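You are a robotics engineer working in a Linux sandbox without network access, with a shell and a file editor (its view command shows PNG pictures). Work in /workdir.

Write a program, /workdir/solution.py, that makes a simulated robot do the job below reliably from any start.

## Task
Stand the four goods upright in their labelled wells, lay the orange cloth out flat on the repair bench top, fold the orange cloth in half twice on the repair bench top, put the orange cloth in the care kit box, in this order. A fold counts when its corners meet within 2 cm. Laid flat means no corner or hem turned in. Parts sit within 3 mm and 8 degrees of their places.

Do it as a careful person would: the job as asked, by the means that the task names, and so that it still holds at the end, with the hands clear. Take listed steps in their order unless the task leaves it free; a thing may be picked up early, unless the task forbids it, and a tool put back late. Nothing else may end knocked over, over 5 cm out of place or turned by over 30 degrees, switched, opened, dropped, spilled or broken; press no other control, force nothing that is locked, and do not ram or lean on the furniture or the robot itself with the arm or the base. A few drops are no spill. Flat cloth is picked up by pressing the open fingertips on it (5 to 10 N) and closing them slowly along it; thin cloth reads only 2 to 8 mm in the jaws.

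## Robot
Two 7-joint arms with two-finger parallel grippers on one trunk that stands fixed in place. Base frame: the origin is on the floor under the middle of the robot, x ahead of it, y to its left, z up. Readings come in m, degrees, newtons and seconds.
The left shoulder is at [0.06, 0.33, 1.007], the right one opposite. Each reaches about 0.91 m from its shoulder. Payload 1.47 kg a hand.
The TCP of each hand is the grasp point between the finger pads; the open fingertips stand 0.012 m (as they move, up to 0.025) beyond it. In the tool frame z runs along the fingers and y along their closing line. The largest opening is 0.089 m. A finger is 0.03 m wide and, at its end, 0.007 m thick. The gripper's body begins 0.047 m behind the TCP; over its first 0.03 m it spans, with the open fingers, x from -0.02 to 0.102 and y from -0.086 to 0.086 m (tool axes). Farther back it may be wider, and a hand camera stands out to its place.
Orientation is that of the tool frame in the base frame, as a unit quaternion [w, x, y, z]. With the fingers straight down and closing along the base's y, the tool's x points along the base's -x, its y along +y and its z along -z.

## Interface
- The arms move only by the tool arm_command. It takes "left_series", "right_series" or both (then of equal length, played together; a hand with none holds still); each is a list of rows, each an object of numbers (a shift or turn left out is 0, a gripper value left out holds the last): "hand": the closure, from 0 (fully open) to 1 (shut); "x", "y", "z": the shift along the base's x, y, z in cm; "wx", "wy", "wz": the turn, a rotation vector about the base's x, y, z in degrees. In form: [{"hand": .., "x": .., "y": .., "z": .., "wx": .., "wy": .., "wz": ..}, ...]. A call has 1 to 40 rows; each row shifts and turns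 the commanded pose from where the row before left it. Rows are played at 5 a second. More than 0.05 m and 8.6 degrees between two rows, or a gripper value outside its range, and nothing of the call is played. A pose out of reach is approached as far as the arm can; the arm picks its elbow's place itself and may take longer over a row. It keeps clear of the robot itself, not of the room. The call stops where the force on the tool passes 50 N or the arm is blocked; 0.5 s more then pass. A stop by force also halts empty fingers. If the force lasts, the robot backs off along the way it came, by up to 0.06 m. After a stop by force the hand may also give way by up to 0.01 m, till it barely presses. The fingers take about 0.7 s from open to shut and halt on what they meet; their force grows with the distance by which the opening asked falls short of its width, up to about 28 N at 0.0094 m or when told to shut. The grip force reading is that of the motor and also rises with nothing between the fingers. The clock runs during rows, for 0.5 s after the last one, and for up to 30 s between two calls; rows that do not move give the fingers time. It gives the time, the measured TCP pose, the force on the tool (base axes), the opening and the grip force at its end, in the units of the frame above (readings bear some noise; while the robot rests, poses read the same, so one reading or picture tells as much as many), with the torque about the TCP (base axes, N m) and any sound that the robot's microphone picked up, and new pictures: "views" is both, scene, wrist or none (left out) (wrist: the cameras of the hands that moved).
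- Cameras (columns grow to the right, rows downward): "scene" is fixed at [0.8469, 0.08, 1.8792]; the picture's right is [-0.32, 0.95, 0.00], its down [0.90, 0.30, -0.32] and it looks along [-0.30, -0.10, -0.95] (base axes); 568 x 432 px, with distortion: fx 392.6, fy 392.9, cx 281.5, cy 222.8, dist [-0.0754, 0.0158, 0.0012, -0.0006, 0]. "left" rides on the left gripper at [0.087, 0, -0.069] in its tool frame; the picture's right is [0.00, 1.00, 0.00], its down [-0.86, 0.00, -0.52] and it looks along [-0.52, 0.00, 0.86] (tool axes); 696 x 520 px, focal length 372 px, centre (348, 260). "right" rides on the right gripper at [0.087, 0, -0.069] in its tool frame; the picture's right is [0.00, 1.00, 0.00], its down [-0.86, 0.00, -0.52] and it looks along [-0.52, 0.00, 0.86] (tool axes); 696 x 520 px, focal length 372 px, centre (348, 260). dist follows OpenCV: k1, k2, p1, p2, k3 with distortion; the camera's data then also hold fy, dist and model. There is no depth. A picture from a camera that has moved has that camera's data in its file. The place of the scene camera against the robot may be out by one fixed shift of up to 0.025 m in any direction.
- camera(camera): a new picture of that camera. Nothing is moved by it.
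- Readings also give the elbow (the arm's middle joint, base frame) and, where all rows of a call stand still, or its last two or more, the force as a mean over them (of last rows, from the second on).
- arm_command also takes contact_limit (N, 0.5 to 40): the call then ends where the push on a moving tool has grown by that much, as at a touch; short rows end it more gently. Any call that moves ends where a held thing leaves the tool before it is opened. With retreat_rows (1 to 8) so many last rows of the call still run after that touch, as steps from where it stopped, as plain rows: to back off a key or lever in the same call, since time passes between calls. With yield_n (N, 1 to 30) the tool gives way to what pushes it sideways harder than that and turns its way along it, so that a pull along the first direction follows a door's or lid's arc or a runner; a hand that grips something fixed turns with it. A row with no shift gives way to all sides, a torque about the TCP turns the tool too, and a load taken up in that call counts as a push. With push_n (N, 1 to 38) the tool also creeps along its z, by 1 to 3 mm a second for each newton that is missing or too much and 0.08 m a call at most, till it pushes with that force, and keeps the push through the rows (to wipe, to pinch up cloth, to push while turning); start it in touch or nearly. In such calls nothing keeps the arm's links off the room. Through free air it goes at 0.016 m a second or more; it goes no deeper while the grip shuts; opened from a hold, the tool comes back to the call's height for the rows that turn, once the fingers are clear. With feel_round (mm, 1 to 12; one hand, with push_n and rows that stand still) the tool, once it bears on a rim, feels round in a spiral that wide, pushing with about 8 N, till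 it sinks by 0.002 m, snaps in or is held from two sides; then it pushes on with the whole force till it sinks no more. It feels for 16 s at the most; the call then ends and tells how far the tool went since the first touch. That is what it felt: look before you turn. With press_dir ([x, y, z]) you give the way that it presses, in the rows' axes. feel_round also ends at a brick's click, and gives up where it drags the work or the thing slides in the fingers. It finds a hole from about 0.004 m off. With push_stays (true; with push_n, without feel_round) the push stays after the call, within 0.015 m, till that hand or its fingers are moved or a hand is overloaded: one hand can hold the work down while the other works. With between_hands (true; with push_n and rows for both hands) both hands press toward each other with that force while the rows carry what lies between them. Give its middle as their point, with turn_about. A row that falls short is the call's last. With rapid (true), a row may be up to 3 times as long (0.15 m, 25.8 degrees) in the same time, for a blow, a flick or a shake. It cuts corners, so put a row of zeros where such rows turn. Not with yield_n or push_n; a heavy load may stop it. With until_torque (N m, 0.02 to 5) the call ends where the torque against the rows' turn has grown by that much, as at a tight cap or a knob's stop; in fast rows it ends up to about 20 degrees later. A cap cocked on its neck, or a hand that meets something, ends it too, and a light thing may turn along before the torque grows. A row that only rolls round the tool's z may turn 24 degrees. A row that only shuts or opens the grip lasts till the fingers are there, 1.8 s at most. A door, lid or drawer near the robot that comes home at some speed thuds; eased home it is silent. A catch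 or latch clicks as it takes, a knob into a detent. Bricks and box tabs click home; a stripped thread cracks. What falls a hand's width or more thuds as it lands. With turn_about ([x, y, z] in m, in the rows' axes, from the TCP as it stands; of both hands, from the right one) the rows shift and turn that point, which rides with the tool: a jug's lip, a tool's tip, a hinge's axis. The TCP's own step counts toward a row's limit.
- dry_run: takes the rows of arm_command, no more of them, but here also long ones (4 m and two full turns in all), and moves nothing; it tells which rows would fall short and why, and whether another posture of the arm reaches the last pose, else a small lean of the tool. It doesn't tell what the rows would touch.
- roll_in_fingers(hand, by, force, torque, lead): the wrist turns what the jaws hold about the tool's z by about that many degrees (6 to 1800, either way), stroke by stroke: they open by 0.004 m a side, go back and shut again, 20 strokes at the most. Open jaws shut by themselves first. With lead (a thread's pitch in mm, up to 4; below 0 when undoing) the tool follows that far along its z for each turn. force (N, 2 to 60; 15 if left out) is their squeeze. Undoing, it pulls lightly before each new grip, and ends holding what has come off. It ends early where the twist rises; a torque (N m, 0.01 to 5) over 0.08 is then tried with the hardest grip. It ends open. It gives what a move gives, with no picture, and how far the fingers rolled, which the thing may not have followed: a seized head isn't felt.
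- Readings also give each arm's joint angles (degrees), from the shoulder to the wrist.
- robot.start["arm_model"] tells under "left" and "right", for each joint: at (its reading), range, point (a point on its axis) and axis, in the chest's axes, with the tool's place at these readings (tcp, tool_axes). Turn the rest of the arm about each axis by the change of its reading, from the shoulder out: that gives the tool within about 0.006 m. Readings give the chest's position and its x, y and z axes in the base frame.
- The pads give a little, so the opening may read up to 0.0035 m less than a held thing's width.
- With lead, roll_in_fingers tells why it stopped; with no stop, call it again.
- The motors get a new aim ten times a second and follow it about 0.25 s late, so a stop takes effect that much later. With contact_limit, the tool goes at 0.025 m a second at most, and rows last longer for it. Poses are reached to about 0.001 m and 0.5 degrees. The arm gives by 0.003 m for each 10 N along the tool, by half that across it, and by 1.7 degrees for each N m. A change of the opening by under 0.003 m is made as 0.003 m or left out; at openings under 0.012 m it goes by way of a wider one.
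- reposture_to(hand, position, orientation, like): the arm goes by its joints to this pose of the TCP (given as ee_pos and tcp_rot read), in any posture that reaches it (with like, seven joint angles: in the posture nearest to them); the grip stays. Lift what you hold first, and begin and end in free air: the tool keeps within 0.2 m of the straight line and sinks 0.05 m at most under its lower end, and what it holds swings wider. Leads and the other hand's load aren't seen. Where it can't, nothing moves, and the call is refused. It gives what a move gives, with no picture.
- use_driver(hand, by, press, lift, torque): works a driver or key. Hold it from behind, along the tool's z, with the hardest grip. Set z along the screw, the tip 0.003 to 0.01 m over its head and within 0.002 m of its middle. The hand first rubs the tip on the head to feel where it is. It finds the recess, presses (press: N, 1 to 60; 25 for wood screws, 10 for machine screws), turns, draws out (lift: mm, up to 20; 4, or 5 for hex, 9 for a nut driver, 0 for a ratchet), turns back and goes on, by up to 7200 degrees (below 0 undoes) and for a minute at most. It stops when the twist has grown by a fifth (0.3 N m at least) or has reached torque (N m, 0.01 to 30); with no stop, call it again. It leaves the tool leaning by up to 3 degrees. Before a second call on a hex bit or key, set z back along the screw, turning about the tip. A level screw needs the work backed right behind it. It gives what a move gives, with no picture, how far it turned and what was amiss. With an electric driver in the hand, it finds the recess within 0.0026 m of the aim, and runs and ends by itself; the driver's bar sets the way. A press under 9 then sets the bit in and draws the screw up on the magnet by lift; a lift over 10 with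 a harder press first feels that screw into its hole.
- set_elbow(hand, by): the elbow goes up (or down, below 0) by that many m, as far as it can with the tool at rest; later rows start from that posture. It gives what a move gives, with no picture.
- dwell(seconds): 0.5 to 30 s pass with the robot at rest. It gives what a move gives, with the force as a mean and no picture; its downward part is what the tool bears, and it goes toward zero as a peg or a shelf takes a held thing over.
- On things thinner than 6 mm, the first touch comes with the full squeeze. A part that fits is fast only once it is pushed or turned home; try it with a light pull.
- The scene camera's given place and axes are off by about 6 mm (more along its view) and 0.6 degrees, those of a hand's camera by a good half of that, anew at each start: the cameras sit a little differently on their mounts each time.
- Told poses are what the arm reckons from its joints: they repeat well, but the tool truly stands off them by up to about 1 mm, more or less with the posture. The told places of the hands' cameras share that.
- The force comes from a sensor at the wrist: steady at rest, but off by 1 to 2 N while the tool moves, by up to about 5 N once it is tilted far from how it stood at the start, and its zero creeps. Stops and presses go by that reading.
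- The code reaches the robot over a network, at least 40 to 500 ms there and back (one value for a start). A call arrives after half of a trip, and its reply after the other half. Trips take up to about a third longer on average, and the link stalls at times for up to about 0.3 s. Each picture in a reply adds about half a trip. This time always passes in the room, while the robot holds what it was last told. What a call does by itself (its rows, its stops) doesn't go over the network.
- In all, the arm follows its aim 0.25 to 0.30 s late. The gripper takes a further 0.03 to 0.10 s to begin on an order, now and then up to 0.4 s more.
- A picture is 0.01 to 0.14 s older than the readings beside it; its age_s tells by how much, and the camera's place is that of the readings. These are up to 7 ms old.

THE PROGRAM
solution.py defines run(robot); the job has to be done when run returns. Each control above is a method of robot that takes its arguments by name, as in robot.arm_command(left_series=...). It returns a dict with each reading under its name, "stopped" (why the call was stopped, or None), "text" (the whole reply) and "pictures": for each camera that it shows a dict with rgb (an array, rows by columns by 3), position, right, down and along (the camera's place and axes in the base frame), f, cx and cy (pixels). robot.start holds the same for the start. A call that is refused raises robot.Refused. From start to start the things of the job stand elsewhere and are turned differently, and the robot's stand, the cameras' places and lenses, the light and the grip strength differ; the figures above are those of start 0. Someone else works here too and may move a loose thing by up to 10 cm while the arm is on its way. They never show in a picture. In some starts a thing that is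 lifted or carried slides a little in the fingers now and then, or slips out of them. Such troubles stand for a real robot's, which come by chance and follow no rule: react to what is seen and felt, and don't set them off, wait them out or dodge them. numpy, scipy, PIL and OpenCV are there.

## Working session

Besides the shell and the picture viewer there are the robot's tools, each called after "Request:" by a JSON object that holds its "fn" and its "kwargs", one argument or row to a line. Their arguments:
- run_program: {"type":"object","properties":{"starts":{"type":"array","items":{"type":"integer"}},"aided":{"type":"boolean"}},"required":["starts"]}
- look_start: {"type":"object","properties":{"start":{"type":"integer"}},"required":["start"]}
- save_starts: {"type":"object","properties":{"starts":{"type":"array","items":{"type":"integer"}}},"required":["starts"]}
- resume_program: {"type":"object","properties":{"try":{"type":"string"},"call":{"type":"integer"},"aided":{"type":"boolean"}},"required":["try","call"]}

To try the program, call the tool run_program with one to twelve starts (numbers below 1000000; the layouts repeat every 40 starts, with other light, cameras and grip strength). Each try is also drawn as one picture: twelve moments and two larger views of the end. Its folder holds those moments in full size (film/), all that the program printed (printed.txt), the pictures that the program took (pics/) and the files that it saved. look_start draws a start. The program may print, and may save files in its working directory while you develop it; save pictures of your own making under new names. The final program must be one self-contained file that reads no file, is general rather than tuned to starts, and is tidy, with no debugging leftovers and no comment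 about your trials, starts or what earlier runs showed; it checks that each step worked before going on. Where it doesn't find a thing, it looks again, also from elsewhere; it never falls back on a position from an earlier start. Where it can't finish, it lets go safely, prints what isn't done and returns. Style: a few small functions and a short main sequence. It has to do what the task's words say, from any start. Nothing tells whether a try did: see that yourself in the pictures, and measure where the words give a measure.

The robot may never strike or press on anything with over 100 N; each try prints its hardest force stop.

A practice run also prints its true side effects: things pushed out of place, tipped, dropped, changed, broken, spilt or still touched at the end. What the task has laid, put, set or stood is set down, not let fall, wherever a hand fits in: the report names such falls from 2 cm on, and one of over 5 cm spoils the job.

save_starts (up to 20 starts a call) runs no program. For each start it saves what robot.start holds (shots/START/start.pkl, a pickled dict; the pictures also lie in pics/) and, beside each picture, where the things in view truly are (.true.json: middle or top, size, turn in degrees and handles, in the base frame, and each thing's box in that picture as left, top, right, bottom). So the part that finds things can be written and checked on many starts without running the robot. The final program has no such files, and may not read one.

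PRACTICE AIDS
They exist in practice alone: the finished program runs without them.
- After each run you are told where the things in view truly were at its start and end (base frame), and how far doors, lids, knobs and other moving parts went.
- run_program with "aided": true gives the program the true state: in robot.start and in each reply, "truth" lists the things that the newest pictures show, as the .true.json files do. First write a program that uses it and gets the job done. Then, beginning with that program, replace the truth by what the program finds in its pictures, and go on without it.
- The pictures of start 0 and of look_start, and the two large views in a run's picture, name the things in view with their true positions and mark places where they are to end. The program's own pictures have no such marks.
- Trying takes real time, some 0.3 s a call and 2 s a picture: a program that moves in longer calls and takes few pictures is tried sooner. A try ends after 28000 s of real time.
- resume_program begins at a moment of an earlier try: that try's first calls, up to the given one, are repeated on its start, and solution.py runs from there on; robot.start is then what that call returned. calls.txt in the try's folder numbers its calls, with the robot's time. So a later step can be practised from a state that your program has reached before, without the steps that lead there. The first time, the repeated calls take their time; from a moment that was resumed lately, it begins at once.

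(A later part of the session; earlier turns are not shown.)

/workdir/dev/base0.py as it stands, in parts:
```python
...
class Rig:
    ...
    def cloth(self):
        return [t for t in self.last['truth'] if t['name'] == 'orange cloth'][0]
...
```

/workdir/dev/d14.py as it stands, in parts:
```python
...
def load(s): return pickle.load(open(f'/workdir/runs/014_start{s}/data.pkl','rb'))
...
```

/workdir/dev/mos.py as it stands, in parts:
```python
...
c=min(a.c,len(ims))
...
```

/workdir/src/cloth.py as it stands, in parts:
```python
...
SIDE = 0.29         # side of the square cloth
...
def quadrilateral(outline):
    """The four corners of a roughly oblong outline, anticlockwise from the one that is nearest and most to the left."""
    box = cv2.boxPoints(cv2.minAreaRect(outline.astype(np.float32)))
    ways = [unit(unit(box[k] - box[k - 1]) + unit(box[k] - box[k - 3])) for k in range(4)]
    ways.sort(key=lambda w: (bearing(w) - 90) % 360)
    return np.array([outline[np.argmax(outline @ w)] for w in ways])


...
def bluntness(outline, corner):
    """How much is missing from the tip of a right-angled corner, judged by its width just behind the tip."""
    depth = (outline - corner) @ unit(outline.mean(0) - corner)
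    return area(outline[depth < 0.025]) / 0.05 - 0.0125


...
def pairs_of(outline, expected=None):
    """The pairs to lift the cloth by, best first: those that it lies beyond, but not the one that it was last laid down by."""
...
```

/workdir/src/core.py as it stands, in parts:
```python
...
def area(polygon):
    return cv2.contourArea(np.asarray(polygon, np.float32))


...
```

```bash
cd /workdir && cat src/core.py; cat dev/dbg.py
```

```text
from contextlib import suppress
from itertools import product

import cv2
import numpy as np
from scipy.ndimage import map_coordinates
from scipy.optimize import least_squares
from scipy.spatial.transform import Rotation as Rot

HANDS = ('left', 'right')
OTHER = {'left': 'right', 'right': 'left'}
SIGN = {'left': 1, 'right': -1}
UP = np.array([0.0, 0.0, 1.0])
FINGERS_DOWN = np.diag([1.0, -1.0, -1.0])
OPEN = 0.089        # largest opening of the jaws
TIP = 0.025         # from the TCP to the ends of the nearly shut fingers
BENCH_Z = 0.76
FRONT, BACK = 0.475, 0.87   # the edges of the bench top


class Trouble(Exception):
    """A step did not go as planned."""


# ---------------------------------------------------------------- geometry

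def unit(v):
    return np.asarray(v, float) / max(np.linalg.norm(v), 1e-9)


def wrap(degrees, period=360):
    return (degrees + period / 2) % period - period / 2


def bearing(v):
    return float(np.degrees(np.arctan2(v[1], v[0])))


def heading(degrees):
    return np.array([np.cos(np.radians(degrees)), np.sin(np.radians(degrees))])


def above(xy, height):
    return np.array([xy[0], xy[1], BENCH_Z + height])


def turn(rotvec):
    return cv2.Rodrigues(np.radians(np.array(rotvec, float)))[0]


def fingertip(opening):
    """How far the fingertips stand beyond the TCP."""
    return np.sqrt(0.055 ** 2 - (opening / 2 - 0.009) ** 2) - 0.03


def climb(score, start, steps, halvings):
    """Coordinate search for the highest score; returns it with its parameters."""
    best, place = score(start), np.array(start, float)
    for size in 0.5 ** np.arange(halvings + 1):
        before = -np.inf
        while best > before:
            before = best
            for step in size * np.r_[steps, -steps]:
                while (value := score(place + step)) > best:
                    best, place = value, place + step
    return best, place


def attitude(yaw, lean=(0.0, 0.0)):
    """Tool axes: camera on the side `yaw`, fingers swung from straight down toward the level vector `lean`."""
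    return turn([lean[1], -lean[0], 0]) @ turn(UP * yaw) @ FINGERS_DOWN


def yaw_and_lean(axes):
    lean = unit(axes[:2, 2]) * np.degrees(np.arccos(np.clip(-axes[2, 2], -1, 1)))
    return bearing(turn([-lean[1], lean[0], 0]) @ axes[:, 0]), lean


# ---------------------------------------------------------------- pictures

def project(pic, points):
    d = np.asarray(points, float) - pic['position']
    depth = np.maximum(d @ pic['along'], 1e-3)
    x, y = d @ pic['right'] / depth, d @ pic['down'] / depth
    if 'dist' in pic:
        k1, k2, p1, p2, k3 = pic['dist']
        r = x * x + y * y
        s = 1 + r * (k1 + r * (k2 + r * k3))
        x, y = x * s + 2 * p1 * x * y + p2 * (r + 2 * x * x), y * s + p1 * (r + 2 * y * y) + 2 * p2 * x * y
    return np.stack([pic['cx'] + pic['f'] * x, pic['cy'] + pic.get('fy', pic['f']) * y], -1)


def remounted(pic, error):
    """The picture with its camera shifted along its own axes and rolled about its view."""
    axes = np.array([pic['right'], pic['down'], pic['along']]).T
    right, down, _ = (axes @ turn(UP * error[3])).T
    return dict(pic, position=pic['position'] + axes @ error[:3], right=right, down=down)


class Plan:
    """A picture redrawn as a map of a level plane; rows run along x, columns along y."""

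    def __init__(self, pic, low, high, height=0.0, step=0.001):
        self.low, self.step = np.array(low, float), step
        x, y = np.meshgrid(np.arange(low[0], high[0], step), np.arange(low[1], high[1], step), indexing='ij')
        self.uv = project(pic, np.stack([x, y, np.full_like(x, BENCH_Z + height)], -1)).astype(np.float32)
        self.rgb = self.redraw(pic['rgb'])

    def redraw(self, image):
        return cv2.remap(image, self.uv[..., 0], self.uv[..., 1], cv2.INTER_LINEAR)

    def place(self, pixels):
        return self.low + np.asarray(pixels, float)[..., ::-1] * self.step


def balanced(pic):
    """The picture without its colour cast, judged by the dark grey of the bench top."""
    seen = Plan(pic, (0.5, -0.6), (0.85, 0.7), step=0.005).rgb.reshape(-1, 3).astype(float)
    seen = seen[seen.min(1) > 15]
    if len(seen) < 500:
        return pic['rgb']
    grey = seen[seen.max(1) <= np.percentile(seen.max(1), 30)]
    gain = np.clip([1.015, 1, 1.09] / np.median(grey / grey[:, 1:2], 0), 0.88, 1.12)
    return np.clip(pic['rgb'] * np.where(pic['rgb'] < 250, gain, 1), 0, 255).astype(np.uint8)


def colour_mask(rgb, name):
    """Where the picture has that colour. Glare shifts warm hues to yellow, but keeps their ratio of blue to green."""
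    rgb = cv2.GaussianBlur(rgb.astype(np.float32) / 255, (0, 0), 0.7)
    hue, saturation, value = cv2.split(cv2.cvtColor(rgb, cv2.COLOR_RGB2HSV))
    pale, glare = rgb[..., 2] / (rgb[..., 1] + 1e-6), value > 0.95
    amid_orange = cv2.blur(np.float32((abs(hue - 22) < 14) & (saturation > 0.47)), (61, 61)) > 0.05
    low, high, test = {
        'orange': (8, 31 + 31 * glare, np.where(glare, pale < 0.66, (saturation > 0.47) & (value > 0.2))),
        'yellow': (43, 66, pale < np.where(amid_orange, 0.4, 0.58)),
        'wood': (30, 62, (pale > 0.62) & (saturation > 0.13) & (value > 0.35)),
        'red': (-14, 14, saturation > 0.4),
        'green': (100, 170, saturation > 0.3),
        'blue': (178, 226, (saturation > 0.42) & (value > 0.22))}[name]
    return (((hue - low) % 360 < high - low) & (value > 0.14) & test).astype(np.uint8)


def disc(size):
    return cv2.getStructuringElement(cv2.MORPH_ELLIPSE, (size, size))


def outlines(mask):
    found = cv2.findContours(mask, cv2.RETR_EXTERNAL, cv2.CHAIN_APPROX_NONE)[0]
    return [c[:, 0] for c in sorted(found, key=cv2.contourArea, reverse=True)]


def area(polygon):
    return cv2.contourArea(np.asarray(polygon, np.float32))


# ---------------------------------------------------------------- arms

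class Rig:
    """The robot with its newest readings, moved by absolute poses."""

    def __init__(self, robot):
        self.robot, self.last = robot, robot.start
        chest = np.array(robot.start['chest position'])
        self.shoulder = {h: chest + robot.start['arm_model'][h]['point'][0] for h in HANDS}
        self.rest = {h: (self.shoulder[h] + [0.35, 0.13 * SIGN[h], 0.05], attitude(0, (5, 0))) for h in HANDS}
        self.mount = {h: np.zeros(4) for h in HANDS}
        self.closure = dict.fromkeys(HANDS, 0)

    def pose(self, hand):
        w, x, y, z = self.last[hand + '_tcp_rot']
        return np.array(self.last[hand + '_ee_pos']), Rot.from_quat([x, y, z, w]).as_matrix()

    def tip(self, hand):
        position, axes = self.pose(hand)
        return position + TIP * axes[:, 2]

    def yaw(self, hand):
        return self.unwound(hand, *self.pose(hand))[3]

    def twist(self, hand):
        return np.abs(self.last[hand + '_joint angles'][:5:2]).max()

    def opening(self, hand):
        return self.last[hand + '_opening']

    def holds(self, hand):
        return self.closure[hand] == 1 and self.opening(hand) > 0.0008

    def force(self, hand):
        return np.array(self.last[hand + '_ft_force'])

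    def azimuth(self, hand, point):
        return bearing(np.asarray(point)[:2] - self.shoulder[hand][:2])

    def stretch(self, hand, position, axes):
        """How far the arm is extended in this pose; 1 is straight."""
        wrist = position - 0.247 * axes[:, 2] - self.shoulder[hand]
        along = wrist @ axes[:, 2]
        return np.hypot(along, np.linalg.norm(wrist - along * axes[:, 2]) - 0.076) / 0.649

    def reaching(self, hand, tip, yaw, lean=(0.0, 0.0), limit=0.97):
        """The pose with the fingertips at `tip`, leaning outward no more than the arm's reach demands."""
        outward = heading(self.azimuth(hand, tip))
        for extra in range(62):
            axes = attitude(yaw, np.asarray(lean) + extra * outward)
            position = tip - TIP * axes[:, 2]
            if self.stretch(hand, position, axes) < limit:
                break
        return position, axes

    def unwound(self, hand, position, axes):
        """A pose as x, y, z, yaw, lean; between two of these the last joint never crosses its stop."""
        yaw, lean = yaw_and_lean(axes)
        ahead = self.azimuth(hand, position - 0.247 * axes[:, 2])
        return np.r_[position, ahead + wrap(yaw - ahead), lean]

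    def command(self, series, **options):
        self.last = self.robot.arm_command(**{h + '_series': rows for h, rows in series.items()}, **options)
        self.closure.update({h: row['hand'] for h, rows in series.items() for row in rows if 'hand' in row})
        trace(self, series, options)  #D
        return self.last['stopped']

    def rows(self, paths, step):
        """Rows that take each hand through its poses, all hands in step, easing in and out."""
        knots = {h: np.array([self.unwound(h, *p) for p in [self.pose(h), *poses]]) for h, poses in paths.items()}
        legs = np.array([np.diff(k, axis=0) for k in knots.values()])
        cost = np.maximum(np.linalg.norm(legs[..., :3], axis=2) / step,
                          np.linalg.norm(legs[..., 3:], axis=2) / 7.0).max(0) + 1e-6
        marks = np.r_[0, np.cumsum(cost)]
        pace = np.r_[0.3, 0.7, np.ones(int(np.ceil(marks[-1] - 2))), 0.7, 0.3] if marks[-1] > 1 else np.ones(2)
        times = np.r_[0, np.cumsum(pace)] / pace.sum() * marks[-1]
        series = {}
        for hand, k in knots.items():
            way = np.stack([np.interp(times, marks, column) for column in k.T], 1)
            axes = Rot.from_matrix([attitude(w[3], w[4:]) for w in way])
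            steps = np.c_[100 * np.diff(way[:, :3], axis=0), (axes[1:] * axes[:-1].inv()).as_rotvec(degrees=True)]
            series[hand] = steps
        parts = np.ceil(np.max([np.linalg.norm(s[:, 3:], axis=1) for s in series.values()], 0) / 8.5 + 1e-9).astype(int)
        return {h: [dict(zip(('x', 'y', 'z', 'wx', 'wy', 'wz'), map(float, row)))
                    for row in np.repeat(s / parts[:, None], parts, 0)] for h, s in series.items()}

    def move(self, paths, step=0.045, opening=None, slack=0.012, **options):
        """Takes each hand in `paths` through its list of poses; tells whether a touch that was asked for ended it."""
        series = self.rows(paths, step)
        if opening is not None:
            for rows in series.values():
                rows[0]['hand'] = closure(opening)
        for first in range(0, max(map(len, series.values())), 40):
            stopped = self.command({h: rows[first:first + 40] for h, rows in series.items()}, **options)
            if stopped and 'as was asked' in stopped:
                return True
            if stopped:
                raise Trouble(stopped)
        if any(np.linalg.norm(self.pose(h)[0] - poses[-1][0]) > slack for h, poses in paths.items()):
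            raise Trouble('a pose is out of reach')
        return False

    def view(self, hand, xy, height, yaw, lean=0, opening=OPEN):
        """A picture with the fingertips at a height over a place, leaning toward the camera's side."""
        self.park(OTHER[hand])
        self.move({hand: [self.reaching(hand, above(xy, height), yaw, lean * heading(yaw))]}, opening=opening, slack=0.1)
        return self.picture(hand)

    def raised(self, hand, pose, height):
        """The pose with its fingertips at least that high."""
        tip = pose[0] + TIP * pose[1][:, 2]
        return self.reaching(hand, above(tip, max(height, tip[2] - BENCH_Z)), *yaw_and_lean(pose[1]))

    def shift(self, hand, by, **options):
        position, axes = self.pose(hand)
        return self.move({hand: [(position + by, axes)]}, **options)

    def park(self, *hands):
        away = [h for h in hands if np.linalg.norm(self.pose(h)[0] - self.rest[h][0]) > 0.01]
        if away:
            self.move({h: [self.raised(h, self.pose(h), 0.14), self.rest[h]] for h in away}, slack=np.inf)
        for hand in away:
            if self.twist(hand) > 45:
                self.untwist(hand)

    def untwist(self, hand):
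        """Goes to the rest pose with the camera on the far side and the joints in the middle of their range."""
        position, axes = self.rest[hand]
        x, y, z, w = Rot.from_matrix(axes).as_quat()
        with suppress(self.robot.Refused):
            self.last = self.robot.reposture_to(hand=hand, position=position.tolist(), orientation=[w, x, y, z],
                                                like=[0, -17, 0, 125, 0, 55, 0])
        log('untwist', hand, self.last[hand + '_joint angles'])  #D

    def grip(self, hands, opening, rows=3):
        self.command({h: [{'hand': closure(opening)}] + [{}] * (rows - 1) for h in hands})

    def picture(self, hand):
        pic = dict(self.robot.camera(camera=hand)['pictures'][hand])
        return remounted(dict(pic, rgb=balanced(pic)), self.mount[hand])


def closure(opening):
    return float(np.clip(1 - opening / OPEN, 0, 1))

import time as _time, json as _json
_T0=_time.time(); _N=[0]; _RIG=[None]
def _fmt(a):
    if isinstance(a,(np.ndarray,list,tuple)):
        try: return str(np.round(np.array(a,float),4).tolist())
        except Exception: return str(a)
    if isinstance(a,(float,np.floating)): return '%.4f'%a
    return str(a)
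def log(*a):
    t=_RIG[0].last.get('time_s',0) if _RIG[0] else 0
    with open('log.txt','a') as f: f.write('[c%d t%.0f r%.0f] '%(_N[0],t,_time.time()-_T0)+' '.join(_fmt(x) for x in a)+'\n')
def truth(rig,name):
    for t in rig.last.get('truth') or []:
        if name in t['name']: return t
    return {}
def trace(rig,series,options):
    r=rig.last; _RIG[0]=rig
    with open('trace.txt','a') as f:
        f.write('c%d t%.1f n%d %s '%(_N[0],r['time_s'],max(map(len,series.values())),options)+' '.join('%s %s o%s F%s q%s'%(h[0],r[h+'_ee_pos'],r[h+'_opening'],r[h+'_ft_force'],[int(v) for v in r[h+'_joint angles']]) for h in series)+' '+str(truth(rig,'cloth').get('own_corners',''))+'\n')
    if r['stopped'] and 'as was asked' not in r['stopped']: log('STOP',r['stopped'][:100])
    for k in r:
        if 'reach' in k or 'sound' in k or 'short' in k or 'heard' in k: log('NOTE',k,r[k])
class Counted:
    def __init__(s,r):
        s._r=r; s.start=dict(r.start); s.Refused=r.Refused; note_truth(r.start)
        if 'arm_model' not in s.start:
            import pickle; s.start['arm_model']=pickle.load(open('/workdir/shots/0/start.pkl','rb'))['arm_model']
    def __getattr__(s,k):
        f=getattr(s._r,k)
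        def g(**kw):
            _N[0]+=1
            r=f(**kw); note_truth(r)
            return r
        return g
def snap(tag,plan,marks=(),lines=(),rig=None,outline=None):
    o=np.ascontiguousarray(plan.rgb.copy())
    px=lambda q:tuple(int(round(v)) for v in ((np.array(q[:2])-plan.low)/plan.step)[::-1])
    for l in lines: cv2.polylines(o,[np.array([px(q) for q in l])],False,(255,255,255),1)
    for q in marks: cv2.drawMarker(o,px(q),(0,255,0),cv2.MARKER_CROSS,10,1)
    if rig is not None:
        c=truth(rig,'cloth')
        for k,q in enumerate(c.get('own_corners',[])):
            cv2.circle(o,px(q),3,(0,255,255),1);cv2.putText(o,str(k),px(q),0,0.5,(0,255,255))
        if c: log(tag,'true',mm(c['own_corners']),'open',c['lies_open'],'top',c['top_z'])
        _pickle.dump(dict(outline=outline,truth=c,low=plan.low,rgb=cv2.imencode('.png',plan.rgb)[1]),open('o_%03d.pkl'%_N[0],'wb'))
    if o.shape[1]>600: o=o[10:450,130:570]
    cv2.imwrite('o_%03d_%s.png'%(_N[0],tag),o[...,::-1])
import pickle as _pickle
_TR={}
def note_truth(r):
    for t in r.get('truth') or []:
        if 'centre' in t: _TR[t['name']]=dict(t,call=_N[0])
def tr(name):
    return next((t for n,t in _TR.items() if name in n),None)
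def keep(rig,hand,pics):
    if _TR: _pickle.dump(dict(pics=pics,truth=dict(_TR),hand=hand),open('look_%03d.pkl'%_N[0],'wb'))
def log_good(rig,good,tag,pose=None):
    pose=pose or good.pose; t=tr(good.name); s='%s %s %.2f'%(tag,good.name,getattr(good,'score',0))
    mm=lambda v:str([round(float(1000*x),1) for x in v])
    if pose is not None:
        mid=pose[0]+pose[1][:,2]*good.length/2
        s+=' tilt %d'%np.degrees(np.arccos(min(1,pose[1][2,2])))
        s+=(' err '+mm(mid-t['centre'])) if t else ' at '+mm(mid)
        if t and not good.round: s+=' yawerr %.1f'%wrap(bearing(pose[1][:,1])-t['yaw'],180)
    if t:
        s+=' true %s tilt %d%s'%(t['centre'],t['tilt'],'' if t['call']==_N[0] else ' OLD')
        b=tr('care kit')
        if b and tag in('over well','touch','felt','released'):
            d=np.array(t['centre'])-above(in_box(np.r_[b['centre'][:2],b['yaw']+90],good.well),FLOOR+good.length/2)
            if abs(d[:2]).max()<0.03: s+=' WELL '+mm(d)
    if 'sees' not in tag: s+=' o %.4f %.4f F %s'%(rig.opening('left'),rig.opening('right'),rig.force('left'))
    log(s)
_DROP=set()
def fumble(rig,hand,good):
    # practice only: puts the good down tipped over, to exercise the recovery
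    if good.name in _DROP and hand=='left':
        _DROP.discard(good.name)
        b=_BENCH[0]; sp=free_spots(rig,b,good); s=sp[int(rig.last['time_s']*10)%len(sp)]
        if int(rig.last['time_s']*10)%3==0: s=in_box(b.box,(-0.035,0))
        carry(rig,hand,rig.reaching(hand,above(s,0.1),*yaw_and_lean(turn([15,-10,0])@rig.pose(hand)[1])),b.obstacles(good))
        rig.grip([hand],OPEN,3); good.pose=None
        raise Trouble('practice drop')
_BENCH=[None]
def mm(a):
    a=np.array(a,float).reshape(-1,3)-[0,0,BENCH_Z]
    return ' '.join('%d,%d,%d'%tuple(np.round(1000*p)) for p in a)
def log_cloth(rig,tag,hands):
    c=truth(rig,'cloth')
    if c: log(tag,mm(c['own_corners']),'| tips',mm([rig.tip(h) for h in hands]),'o',*[rig.opening(h) for h in hands])
P=dict(moves=10,stop=True,over=[0.0,-0.008],tries=1)
import os
START=int(os.getcwd().split('start')[-1].split('_')[0]) if 'start' in os.getcwd() else 0
```

```bash
cd /workdir && python3 dev/mos.py runs/037_start26/o_*_cloth.png runs/037_start27/o_*_cloth.png -c 6 -s 1; cat dev/e7.py; cat dev/mos.py
```

```text
import glob,pickle,sys
exec(open('src/core.py').read())
def log(*a): pass
exec(open('src/see.py').read()); exec(open('src/cloth.py').read())
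ims=[]
for f in sorted(sum([glob.glob(f'runs/{a}*/o_*.pkl') for a in sys.argv[1:]],[])):
    D=pickle.load(open(f,'rb')); o=D['outline']
    if has_shape(o,1) or has_shape(o,2) or o[:,0].min()<0.47 or (o[:,0].max()<0.77 and area(o)>0.03): continue
    im=cv2.imdecode(D['rgb'],1); px=lambda q:tuple(int(v) for v in ((q-D['low'])*1000)[::-1])
    ps=pairs_of(o)
    if ps: cv2.line(im,px(ps[0].points[0]),px(ps[0].points[1]),(0,255,0) if ps[0].is_hem else (255,255,255),4)
    im=cv2.resize(im[30:470,130:570],(150,150),interpolation=cv2.INTER_AREA)
    cv2.putText(im,f[14:-4].replace('/o_',' ')+(' DBL' if is_doubled(o) else ''),(2,12),0,0.4,(255,255,0)); ims.append(im)
while len(ims)%10: ims.append(0*ims[0])
cv2.imwrite('v/m.png',np.vstack([np.hstack(ims[k:k+10]) for k in range(0,len(ims),10)])[...,::-1])
import sys
from PIL import Image, ImageDraw
import argparse
ap=argparse.ArgumentParser(); ap.add_argument('files',nargs='+'); ap.add_argument('-c',type=int,default=3); ap.add_argument('-s',type=float,default=1); ap.add_argument('-o',default='v/m.png'); ap.add_argument('-b',default=None)
a=ap.parse_args()
ims=[Image.open(f).convert('RGB') for f in a.files]
if a.b: ims=[i.crop(tuple(map(int,a.b.split(',')))) for i in ims]
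ims=[i.resize((int(i.width*a.s),int(i.height*a.s)),Image.LANCZOS) for i in ims]
w=max(i.width for i in ims);h=max(i.height for i in ims)
c=min(a.c,len(ims))
W=Image.new('RGB',(w*c,h*((len(ims)+c-1)//c)))
for k,i in enumerate(ims):
    ImageDraw.Draw(i).text((3,3),'/'.join(a.files[k].replace('pics/','').split('/')[-2:]),fill=(255,255,0))
    W.paste(i,(w*(k%c),h*(k//c)))
W.save(a.o)
```

```bash
cd /workdir && python3 dev/mos.py runs/037_start26/o_*_cloth.png runs/037_start27/o_*_cloth.png -c 6 -s 0.6
```

```text
(no output)
```

View /workdir/v/m.png

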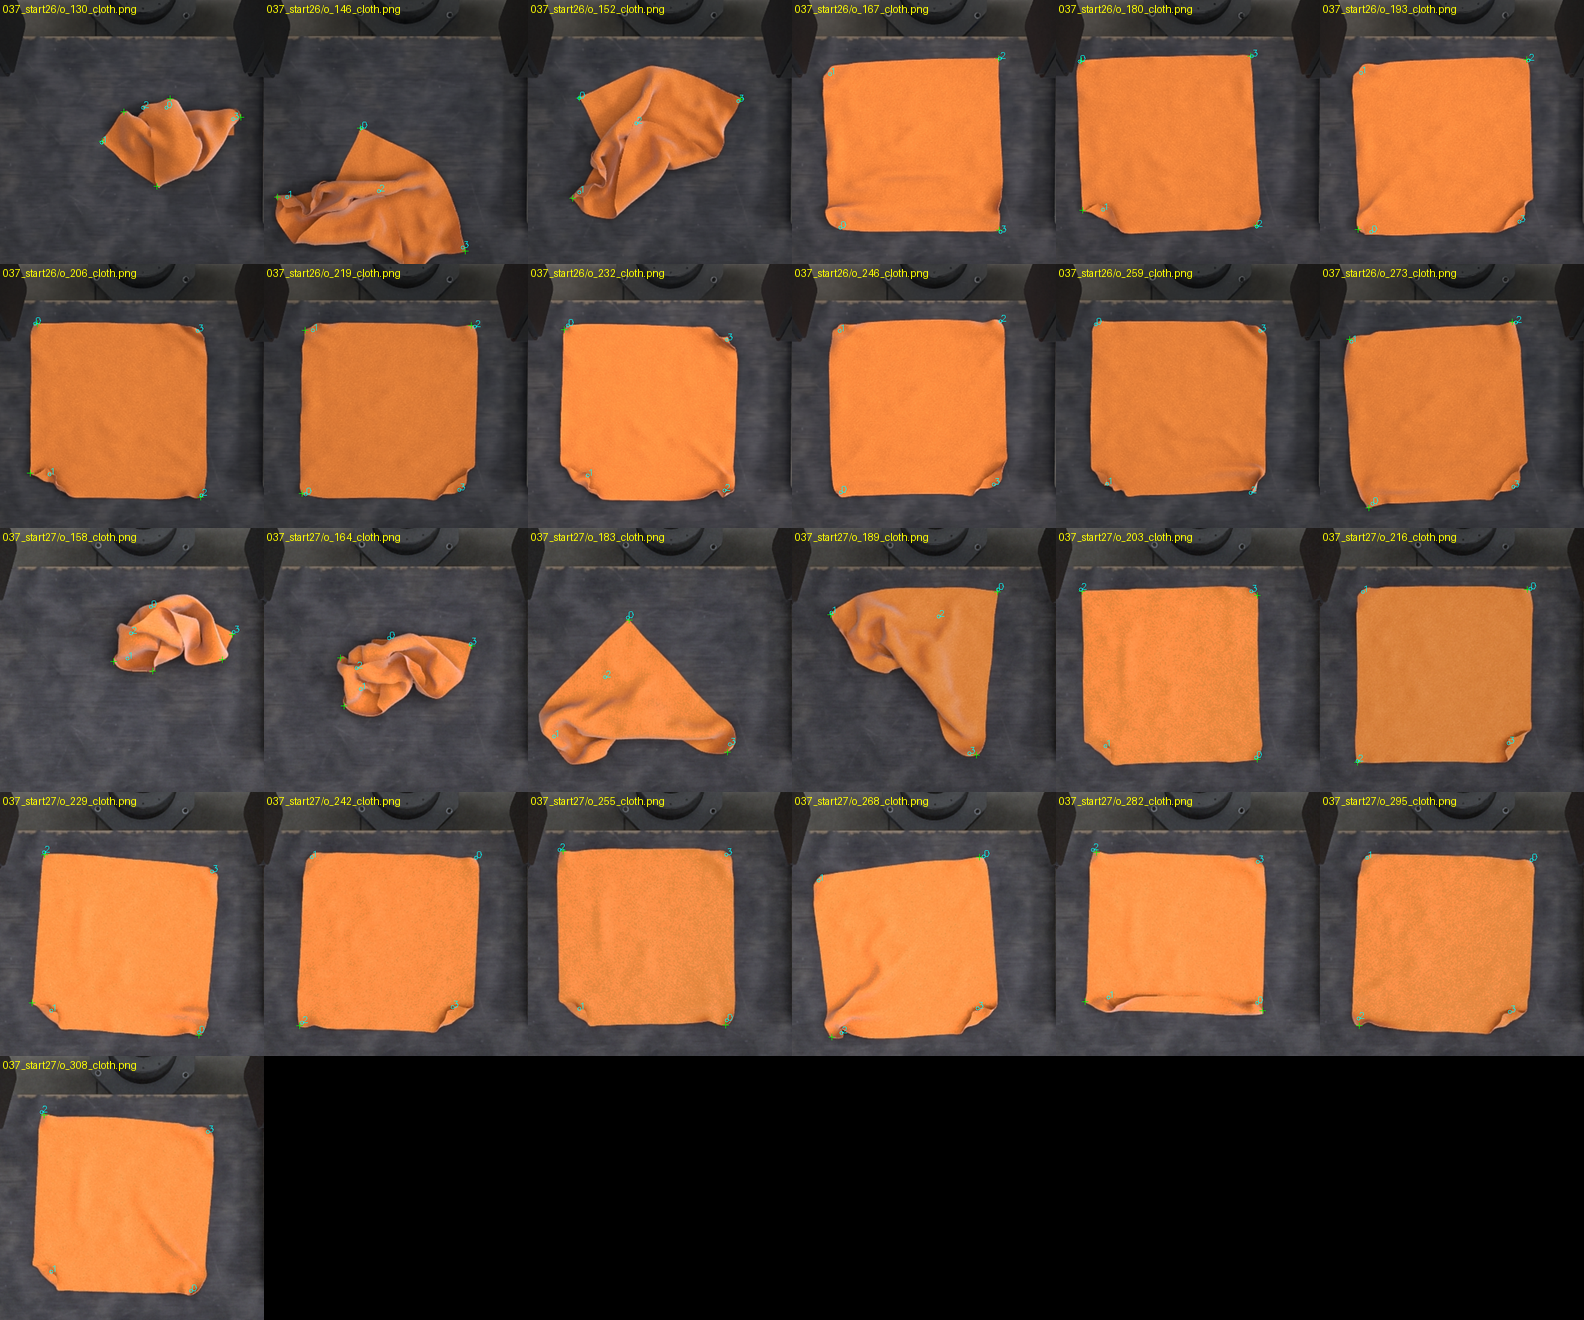

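```bash
cd /workdir && cat > dev/e9.py <<'E'
import glob,pickle,sys
exec(open('src/core.py').read())
def log(*a): pass
exec(open('src/see.py').read()); exec(open('src/cloth.py').read())
for f in sorted(sum([glob.glob(f'runs/{a}*/o_*.pkl') for a in sys.argv[1:]],[])):
    D=pickle.load(open(f,'rb')); o=D['outline']
    if area(o)<0.8*SIDE**2 or o[:,0].min()<0.47: continue
    ps=pairs_of(o)
    if not ps: print(f,'none'); continue
    p=ps[0]
    print(f[5:-4],'%.2f'%(area(o)/SIDE**2),p.is_hem,'gap %.2f skew %d'%(p.gap/SIDE,p.skew),[(round(c.score,3),round(c.angle)) for c in p.corners],[round(1000*bluntness(o,c)) for c in quadrilateral(o)])
E
python3 dev/e9.py 037_start26 037_start27 | sed 's/np.float64//g'; python3 dev/mos.py runs/037_start24/o_*_cloth.png runs/037_start28/o_*_cloth.png -c 8 -s 0.45
```

```text
037_start26/o_167 0.99 False gap 0.96 skew 2 [((0.129), 90), ((0.004), 129)] [1, 12, 10, 2]
037_start26/o_180 1.01 False gap 0.97 skew 1 [((0.122), 94), ((0.024), 111)] [2, 8, 9, 8]
037_start26/o_193 1.00 False gap 0.94 skew 1 [((0.109), 98), ((0.003), 130)] [5, 13, 6, 21]
037_start26/o_206 1.00 False gap 0.90 skew -1 [((0.0), 145), ((0.013), 118)] [12, 7, 9, 5]
037_start26/o_219 1.00 False gap 0.96 skew 1 [((0.017), 115), ((0.017), 116)] [7, 9, 6, 18]
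037_start26/o_232 0.97 False gap 0.85 skew 0 [((0.001), 139), ((0.023), 112)] [18, 8, 30, 5]
037_start26/o_246 1.00 False gap 0.98 skew 1 [((0.007), 123), ((0.003), 130)] [7, 9, 9, 13]
037_start26/o_259 0.98 False gap 1.00 skew -1 [((0.005), 127), ((0.004), 129)] [11, 8, 22, 13]
037_start26/o_273 0.99 False gap 0.94 skew 6 [((0.081), 100), ((0.031), 115)] [4, 10, 9, 17]
037_start27/o_203 1.01 False gap 1.01 skew -1 [((0.013), 119), ((0.13), 89)] [10, 2, 19, 6]
037_start27/o_216 1.00 False gap 0.93 skew 0 [((0.036), 107), ((0.002), 134)] [7, 9, 3, 19]
037_start27/o_229 1.00 False gap 0.94 skew -4 [((0.001), 141), ((0.114), 97)] [9, 5, 16, 7]
037_start27/o_242 1.01 False gap 0.95 skew -3 [((0.007), 123), ((0.008), 123)] [7, 10, 4, 25]
037_start27/o_255 1.01 False gap 0.92 skew 0 [((0.001), 137), ((0.045), 106)] [9, 7, 18, 7]
037_start27/o_268 0.97 False gap 0.92 skew 6 [((0.016), 116), ((0.007), 123)] [8, 10, 5, 23]
037_start27/o_282 0.92 False gap 0.91 skew -2 [((0.001), 132), ((0.039), 106)] [10, 6, 6, 3]
037_start27/o_295 1.00 False gap 0.99 skew -2 [((0.006), 124), ((0.002), 132)] [7, 10, 6, 18]
037_start27/o_308 0.98 False gap 0.93 skew -4 [((0.001), 140), ((0.06), 98)] [9, 4, 19, 11]
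```

View /workdir/v/m.png

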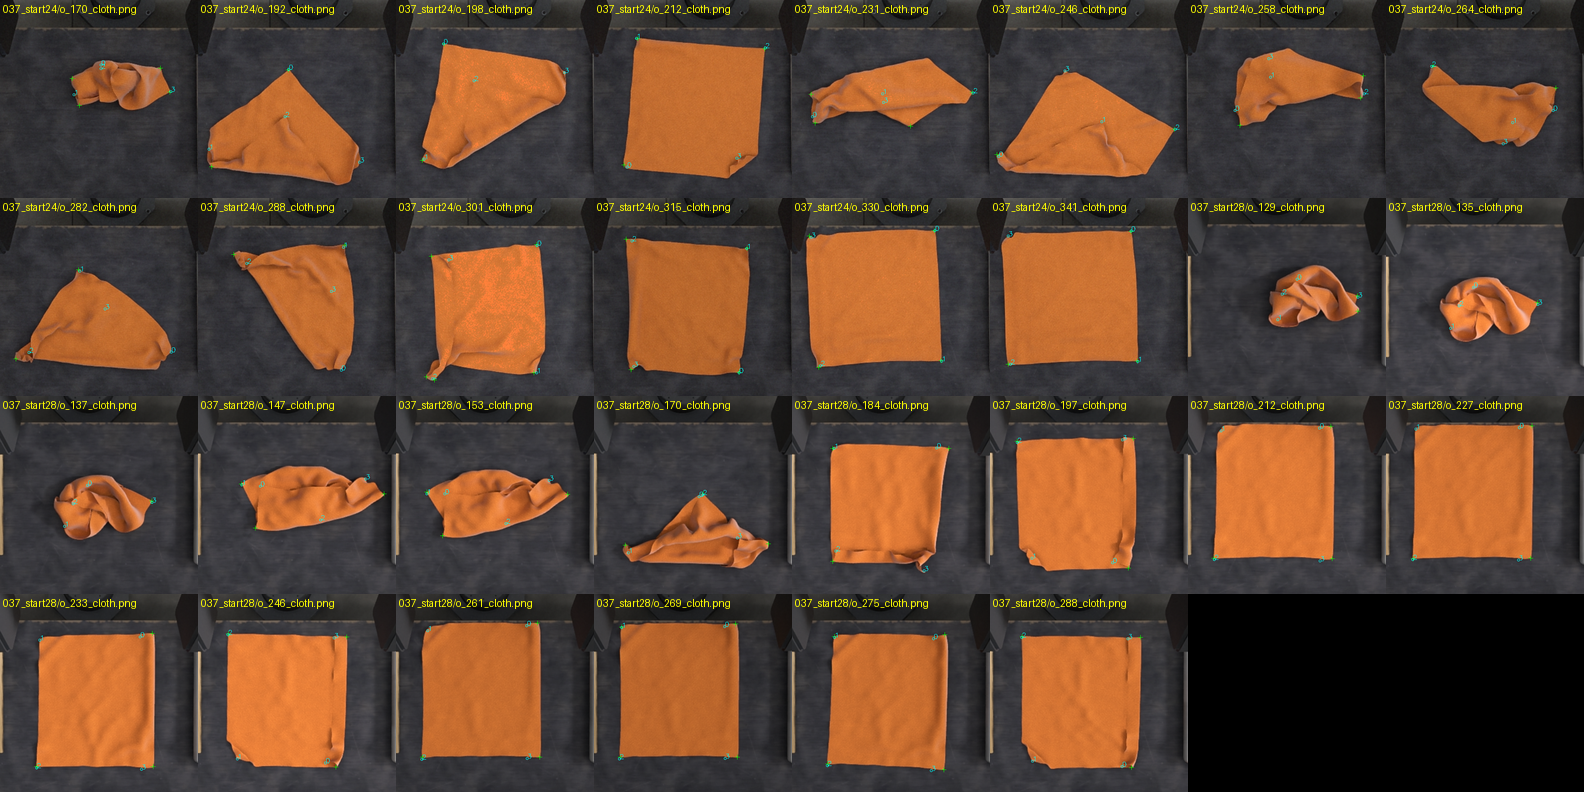

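```bash
cd /workdir && python3 dev/mos.py runs/037_start19/o_*_cloth.png runs/037_start25/o_*_cloth.png runs/037_start30/o_*_cloth.png runs/037_start31/o_*_cloth.png runs/037_start29/o_*_cloth.png -c 10 -s 0.42
```

```text
(no output)
```

View /workdir/v/m.png

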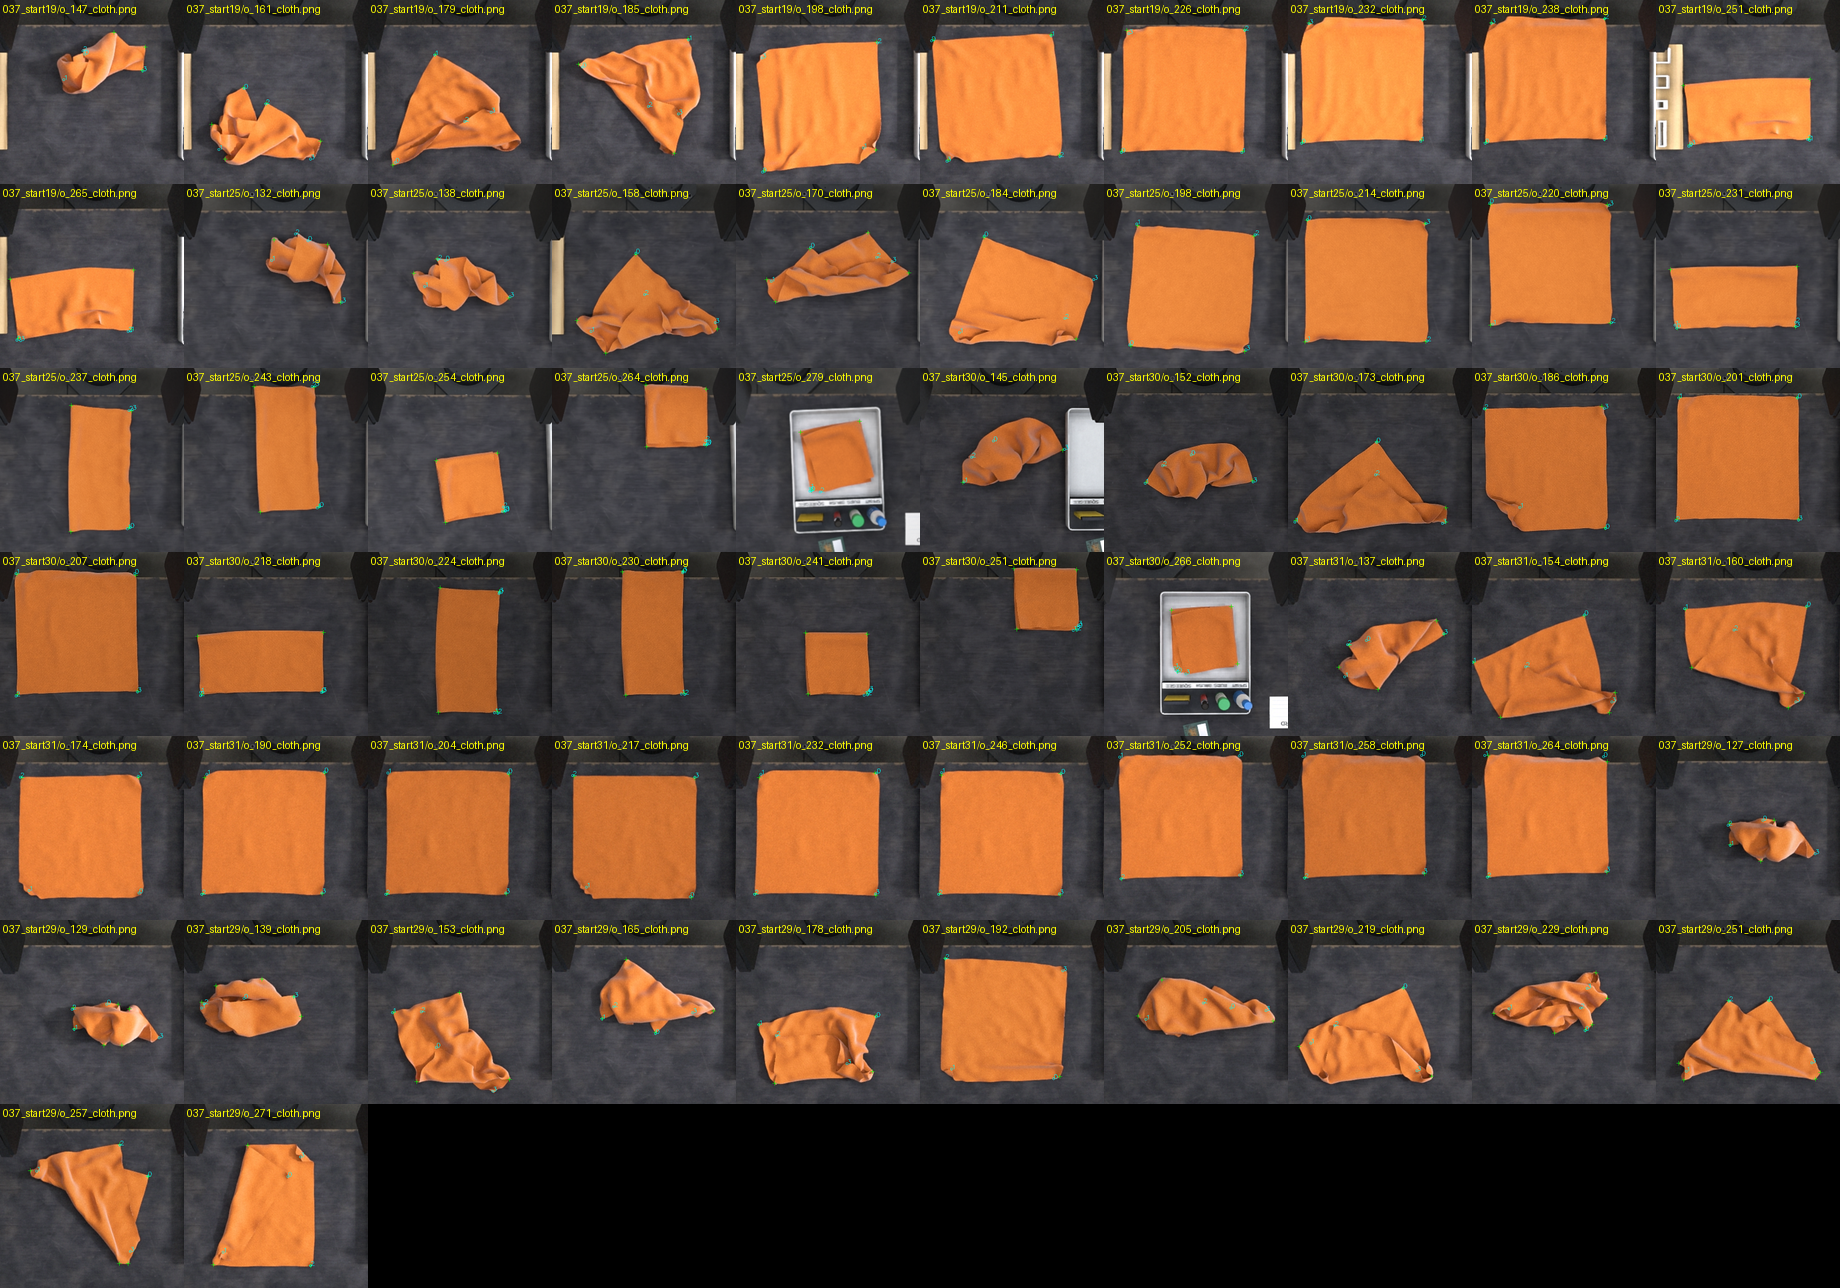

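```bash
cd /workdir && for s in 19 25 30; do echo == $s; grep -E "cloth true|landed|\] flat |shape|\] at " runs/037_start$s/log.txt | awk -F'[ ]' '{c=substr($1,3)+0; if (c>=196) print}' | cut -c1-170 | sed 's/ t[0-9]* r[0-9]*//' | uniq; done
```

```text
== 19
[c198] cloth true 821,-183,1 763,58,12 512,92,3 548,-184,17 open 0.9200 top 0.7770
[c198] shape 0 0.9656 [-30.0, -20.0, -13.0, -9.0, -1.0, -52.0] [0.0, 14.0, 2.0, 18.0]
[c211] cloth true 507,-219,1 495,67,3 784,88,1 795,-182,5 open 0.9800 top 0.7760
[c211] shape 0 1.0175 [-21.0, -9.0, -3.0, -2.0, -23.0, -2.0] [5.0, 2.0, 10.0, 5.0]
[c219] flat 468,-202,12 468,81,10 750,91,1 748,-179,6 | tips 470,65,8 470,-178,9 o 0.0016 0.0016
[c221] landed 760,-200,27 760,81,24 482,90,1 490,-187,20 | tips 761,66,18 760,-179,17 o 0.0016 0.0016
[c226] cloth true 774,-205,6 774,83,8 482,90,1 490,-187,20 open 0.9800 top 0.7800
[c226] shape 0 1.0266 [-7.0, -0.0, -0.0, 1.0, 4.0, -9.0] [4.0, 5.0, 0.0, 3.0]
[c232] cloth true 752,-214,5 747,71,8 457,75,-3 466,-196,0 open 0.9700 top 0.7720
[c238] cloth true 752,-215,5 743,70,8 454,71,-4 465,-200,-1 open 0.9600 top 0.7720
[c242] flat 751,-216,5 743,71,6 463,69,19 468,-200,10 | tips 471,52,9 469,-184,8 o 0.0016 0.0012
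[c244] landed 753,-216,6 746,72,1 717,58,35 735,-204,25 | tips 717,47,18 734,-189,19 o 0.0016 0.0012
[c251] cloth true 759,-216,1 745,73,1 743,68,2 755,-210,3 open 0.5000 top 0.7750
[c251] shape 1 1.0280 [-4.0, -2.0, -3.0, 12.0, 3.0, 2.0] [5.0, 3.0, 5.0, 8.0]
[c265] cloth true 783,-206,1 761,66,1 762,60,3 784,-197,3 open 0.4900 top 0.7800
[c265] shape 1 1.0050 [-2.0, -2.0, -19.0, 7.0, -3.0, -10.0] [4.0, 5.0, 6.0, 9.0]
== 25
[c198] cloth true 794,-201,2 505,-184,1 531,99,1 806,77,8 open 0.9700 top 0.7740
[c198] shape 0 0.9915 [-17.0, -13.0, -11.0, -3.0, -16.0, -15.0] [6.0, 3.0, 7.0, 6.0]
[c207] flat 744,-202,2 463,-212,18 462,69,20 730,74,12 | tips 471,49,8 469,-193,8 o 0.0016 0.0016
[c209] landed 495,-216,5 759,-208,35 756,65,34 504,68,6 | tips 760,50,17 760,-193,18 o 0.0016 0.0016
[c214] cloth true 495,-216,4 784,-217,13 785,70,1 504,68,6 open 0.9700 top 0.7740
[c214] shape 0 1.0141 [-9.0, -6.0, -1.0, 1.0, -7.0, -4.0] [8.0, 4.0, -1.0, 4.0]
[c220] cloth true 455,-220,2 745,-213,14 741,71,1 460,66,3 open 0.9700 top 0.7740
[c224] flat 462,-217,20 743,-215,14 740,71,1 460,64,23 | tips 471,42,9 470,-201,8 o 0.0016 0.0016
[c226] landed 730,-206,37 744,-215,14 740,72,1 723,64,40 | tips 724,47,18 728,-196,18 o 0.0016 0.0016
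[c231] cloth true 754,-213,1 747,-217,1 740,72,1 750,72,6 open 0.5000 top 0.7760
[c231] shape 1 1.0247 [-4.0, -1.0, -7.0, 12.0, -2.0, 5.0] [5.0, 3.0, 13.0, 6.0]
[c237] cloth true 791,49,1 794,42,1 511,46,1 509,54,6 open 0.4900 top 0.7750
[c237] shape 1 1.0202 [-5.0, -0.0, -11.0, 11.0, -1.0, -1.0] [7.0, 4.0, 3.0, 11.0]
[c243] cloth true 741,62,1 744,56,1 454,44,-4 452,51,1 open 0.5000 top 0.7750
[c247] flat 737,62,1 741,56,1 463,42,20 459,49,26 | tips 471,31,11 469,-75,8 o 0.0019 0.0029
[c249] landed 749,61,1 753,54,1 715,55,33 717,62,39 | tips 715,44,21 723,-63,18 o 0.0024 0.0024
[c254] cloth true 750,66,1 753,59,1 742,61,7 752,66,1 open 0.2600 top 0.7800
[c254] shape 2 1.0605 [-5.0, -2.0, 2.0, 4.0, 2.0, -2.0] [4.0, 3.0, 1.0, 5.0]
[c264] cloth true 591,109,1 593,102,1 583,105,7 593,108,1 open 0.2600 top 0.7800
[c268] flat 591,109,1 593,102,1 581,104,7 592,109,1 | tips 470,35,7 o 0.0103
[c270] at 703,212,5 697,210,5 705,235,8 704,210,6 | tips 615,321,29 o 0.0096
[c279] cloth true 703,212,5 697,210,5 706,234,9 704,209,6 open 0.2700 top 0.7910
[c279] shape 2 1.0480 [-9.0, -2.0, -2.0, 6.0, -4.0, -1.0] [1.0, 1.0, 4.0, 6.0]
== 30
[c196] landed 481,74,1 481,-210,1 760,-210,32 759,74,24 | tips 760,47,18 760,-195,18 o 0.0016 0.0016
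[c201] cloth true 481,74,1 481,-210,1 775,-217,1 773,76,7 open 0.9900 top 0.7690
[c201] shape 0 1.0239 [-8.0, -0.0, 1.0, 3.0, -0.0, -3.0] [5.0, 4.0, 0.0, 2.0]
[c207] cloth true 461,58,-11 461,-226,-2 754,-226,1 744,64,7 open 0.9700 top 0.7680
[c211] flat 462,56,20 466,-226,11 753,-226,1 742,66,7 | tips 470,41,9 469,-206,7 o 0.0016 0.0016
[c213] landed 719,57,35 735,-221,29 754,-225,1 744,67,7 | tips 720,46,19 734,-203,18 o 0.0016 0.0016
[c218] cloth true 745,64,7 745,-225,4 753,-225,1 744,67,7 open 0.5100 top 0.7750
[c218] shape 1 1.0346 [-5.0, -4.0, -0.0, 11.0, 2.0, 3.0] [5.0, 4.0, 7.0, 7.0]
[c224] cloth true 509,49,8 794,38,3 795,46,1 506,50,6 open 0.5000 top 0.7740
[c224] shape 1 1.0292 [-5.0, -1.0, -2.0, 7.0, -0.0, 2.0] [6.0, 5.0, 4.0, 6.0]
[c230] cloth true 459,48,5 749,45,3 750,53,1 456,49,3 open 0.5000 top 0.7740
[c234] flat 463,47,16 749,44,3 749,52,1 464,47,13 | tips 469,31,7 471,-76,9 o 0.0021 0.0023
[c236] landed 721,53,27 752,41,5 751,50,1 720,53,26 | tips 720,37,18 724,-72,18 o 0.0021 0.0021
[c241] cloth true 745,53,1 752,42,2 751,50,1 741,54,2 open 0.2700 top 0.7770
[c241] shape 2 1.0668 [-4.0, -2.0, 1.0, 2.0, -4.0, 1.0] [2.0, 2.0, 4.0, 7.0]
[c251] cloth true 590,114,1 597,102,2 596,111,1 585,114,2 open 0.2600 top 0.7780
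[c255] flat 589,114,1 596,103,3 595,111,1 581,114,3 | tips 470,35,8 o 0.0113
[c257] at 697,212,5 686,205,7 693,207,5 701,232,6 | tips 613,324,30 o 0.0099
[c266] cloth true 697,211,5 686,204,7 693,207,5 701,230,7 open 0.2700 top 0.7870
[c266] shape 2 1.0597 [-7.0, -2.0, 1.0, 1.0, -3.0, -2.0] [2.0, 2.0, 9.0, 3.0]
```

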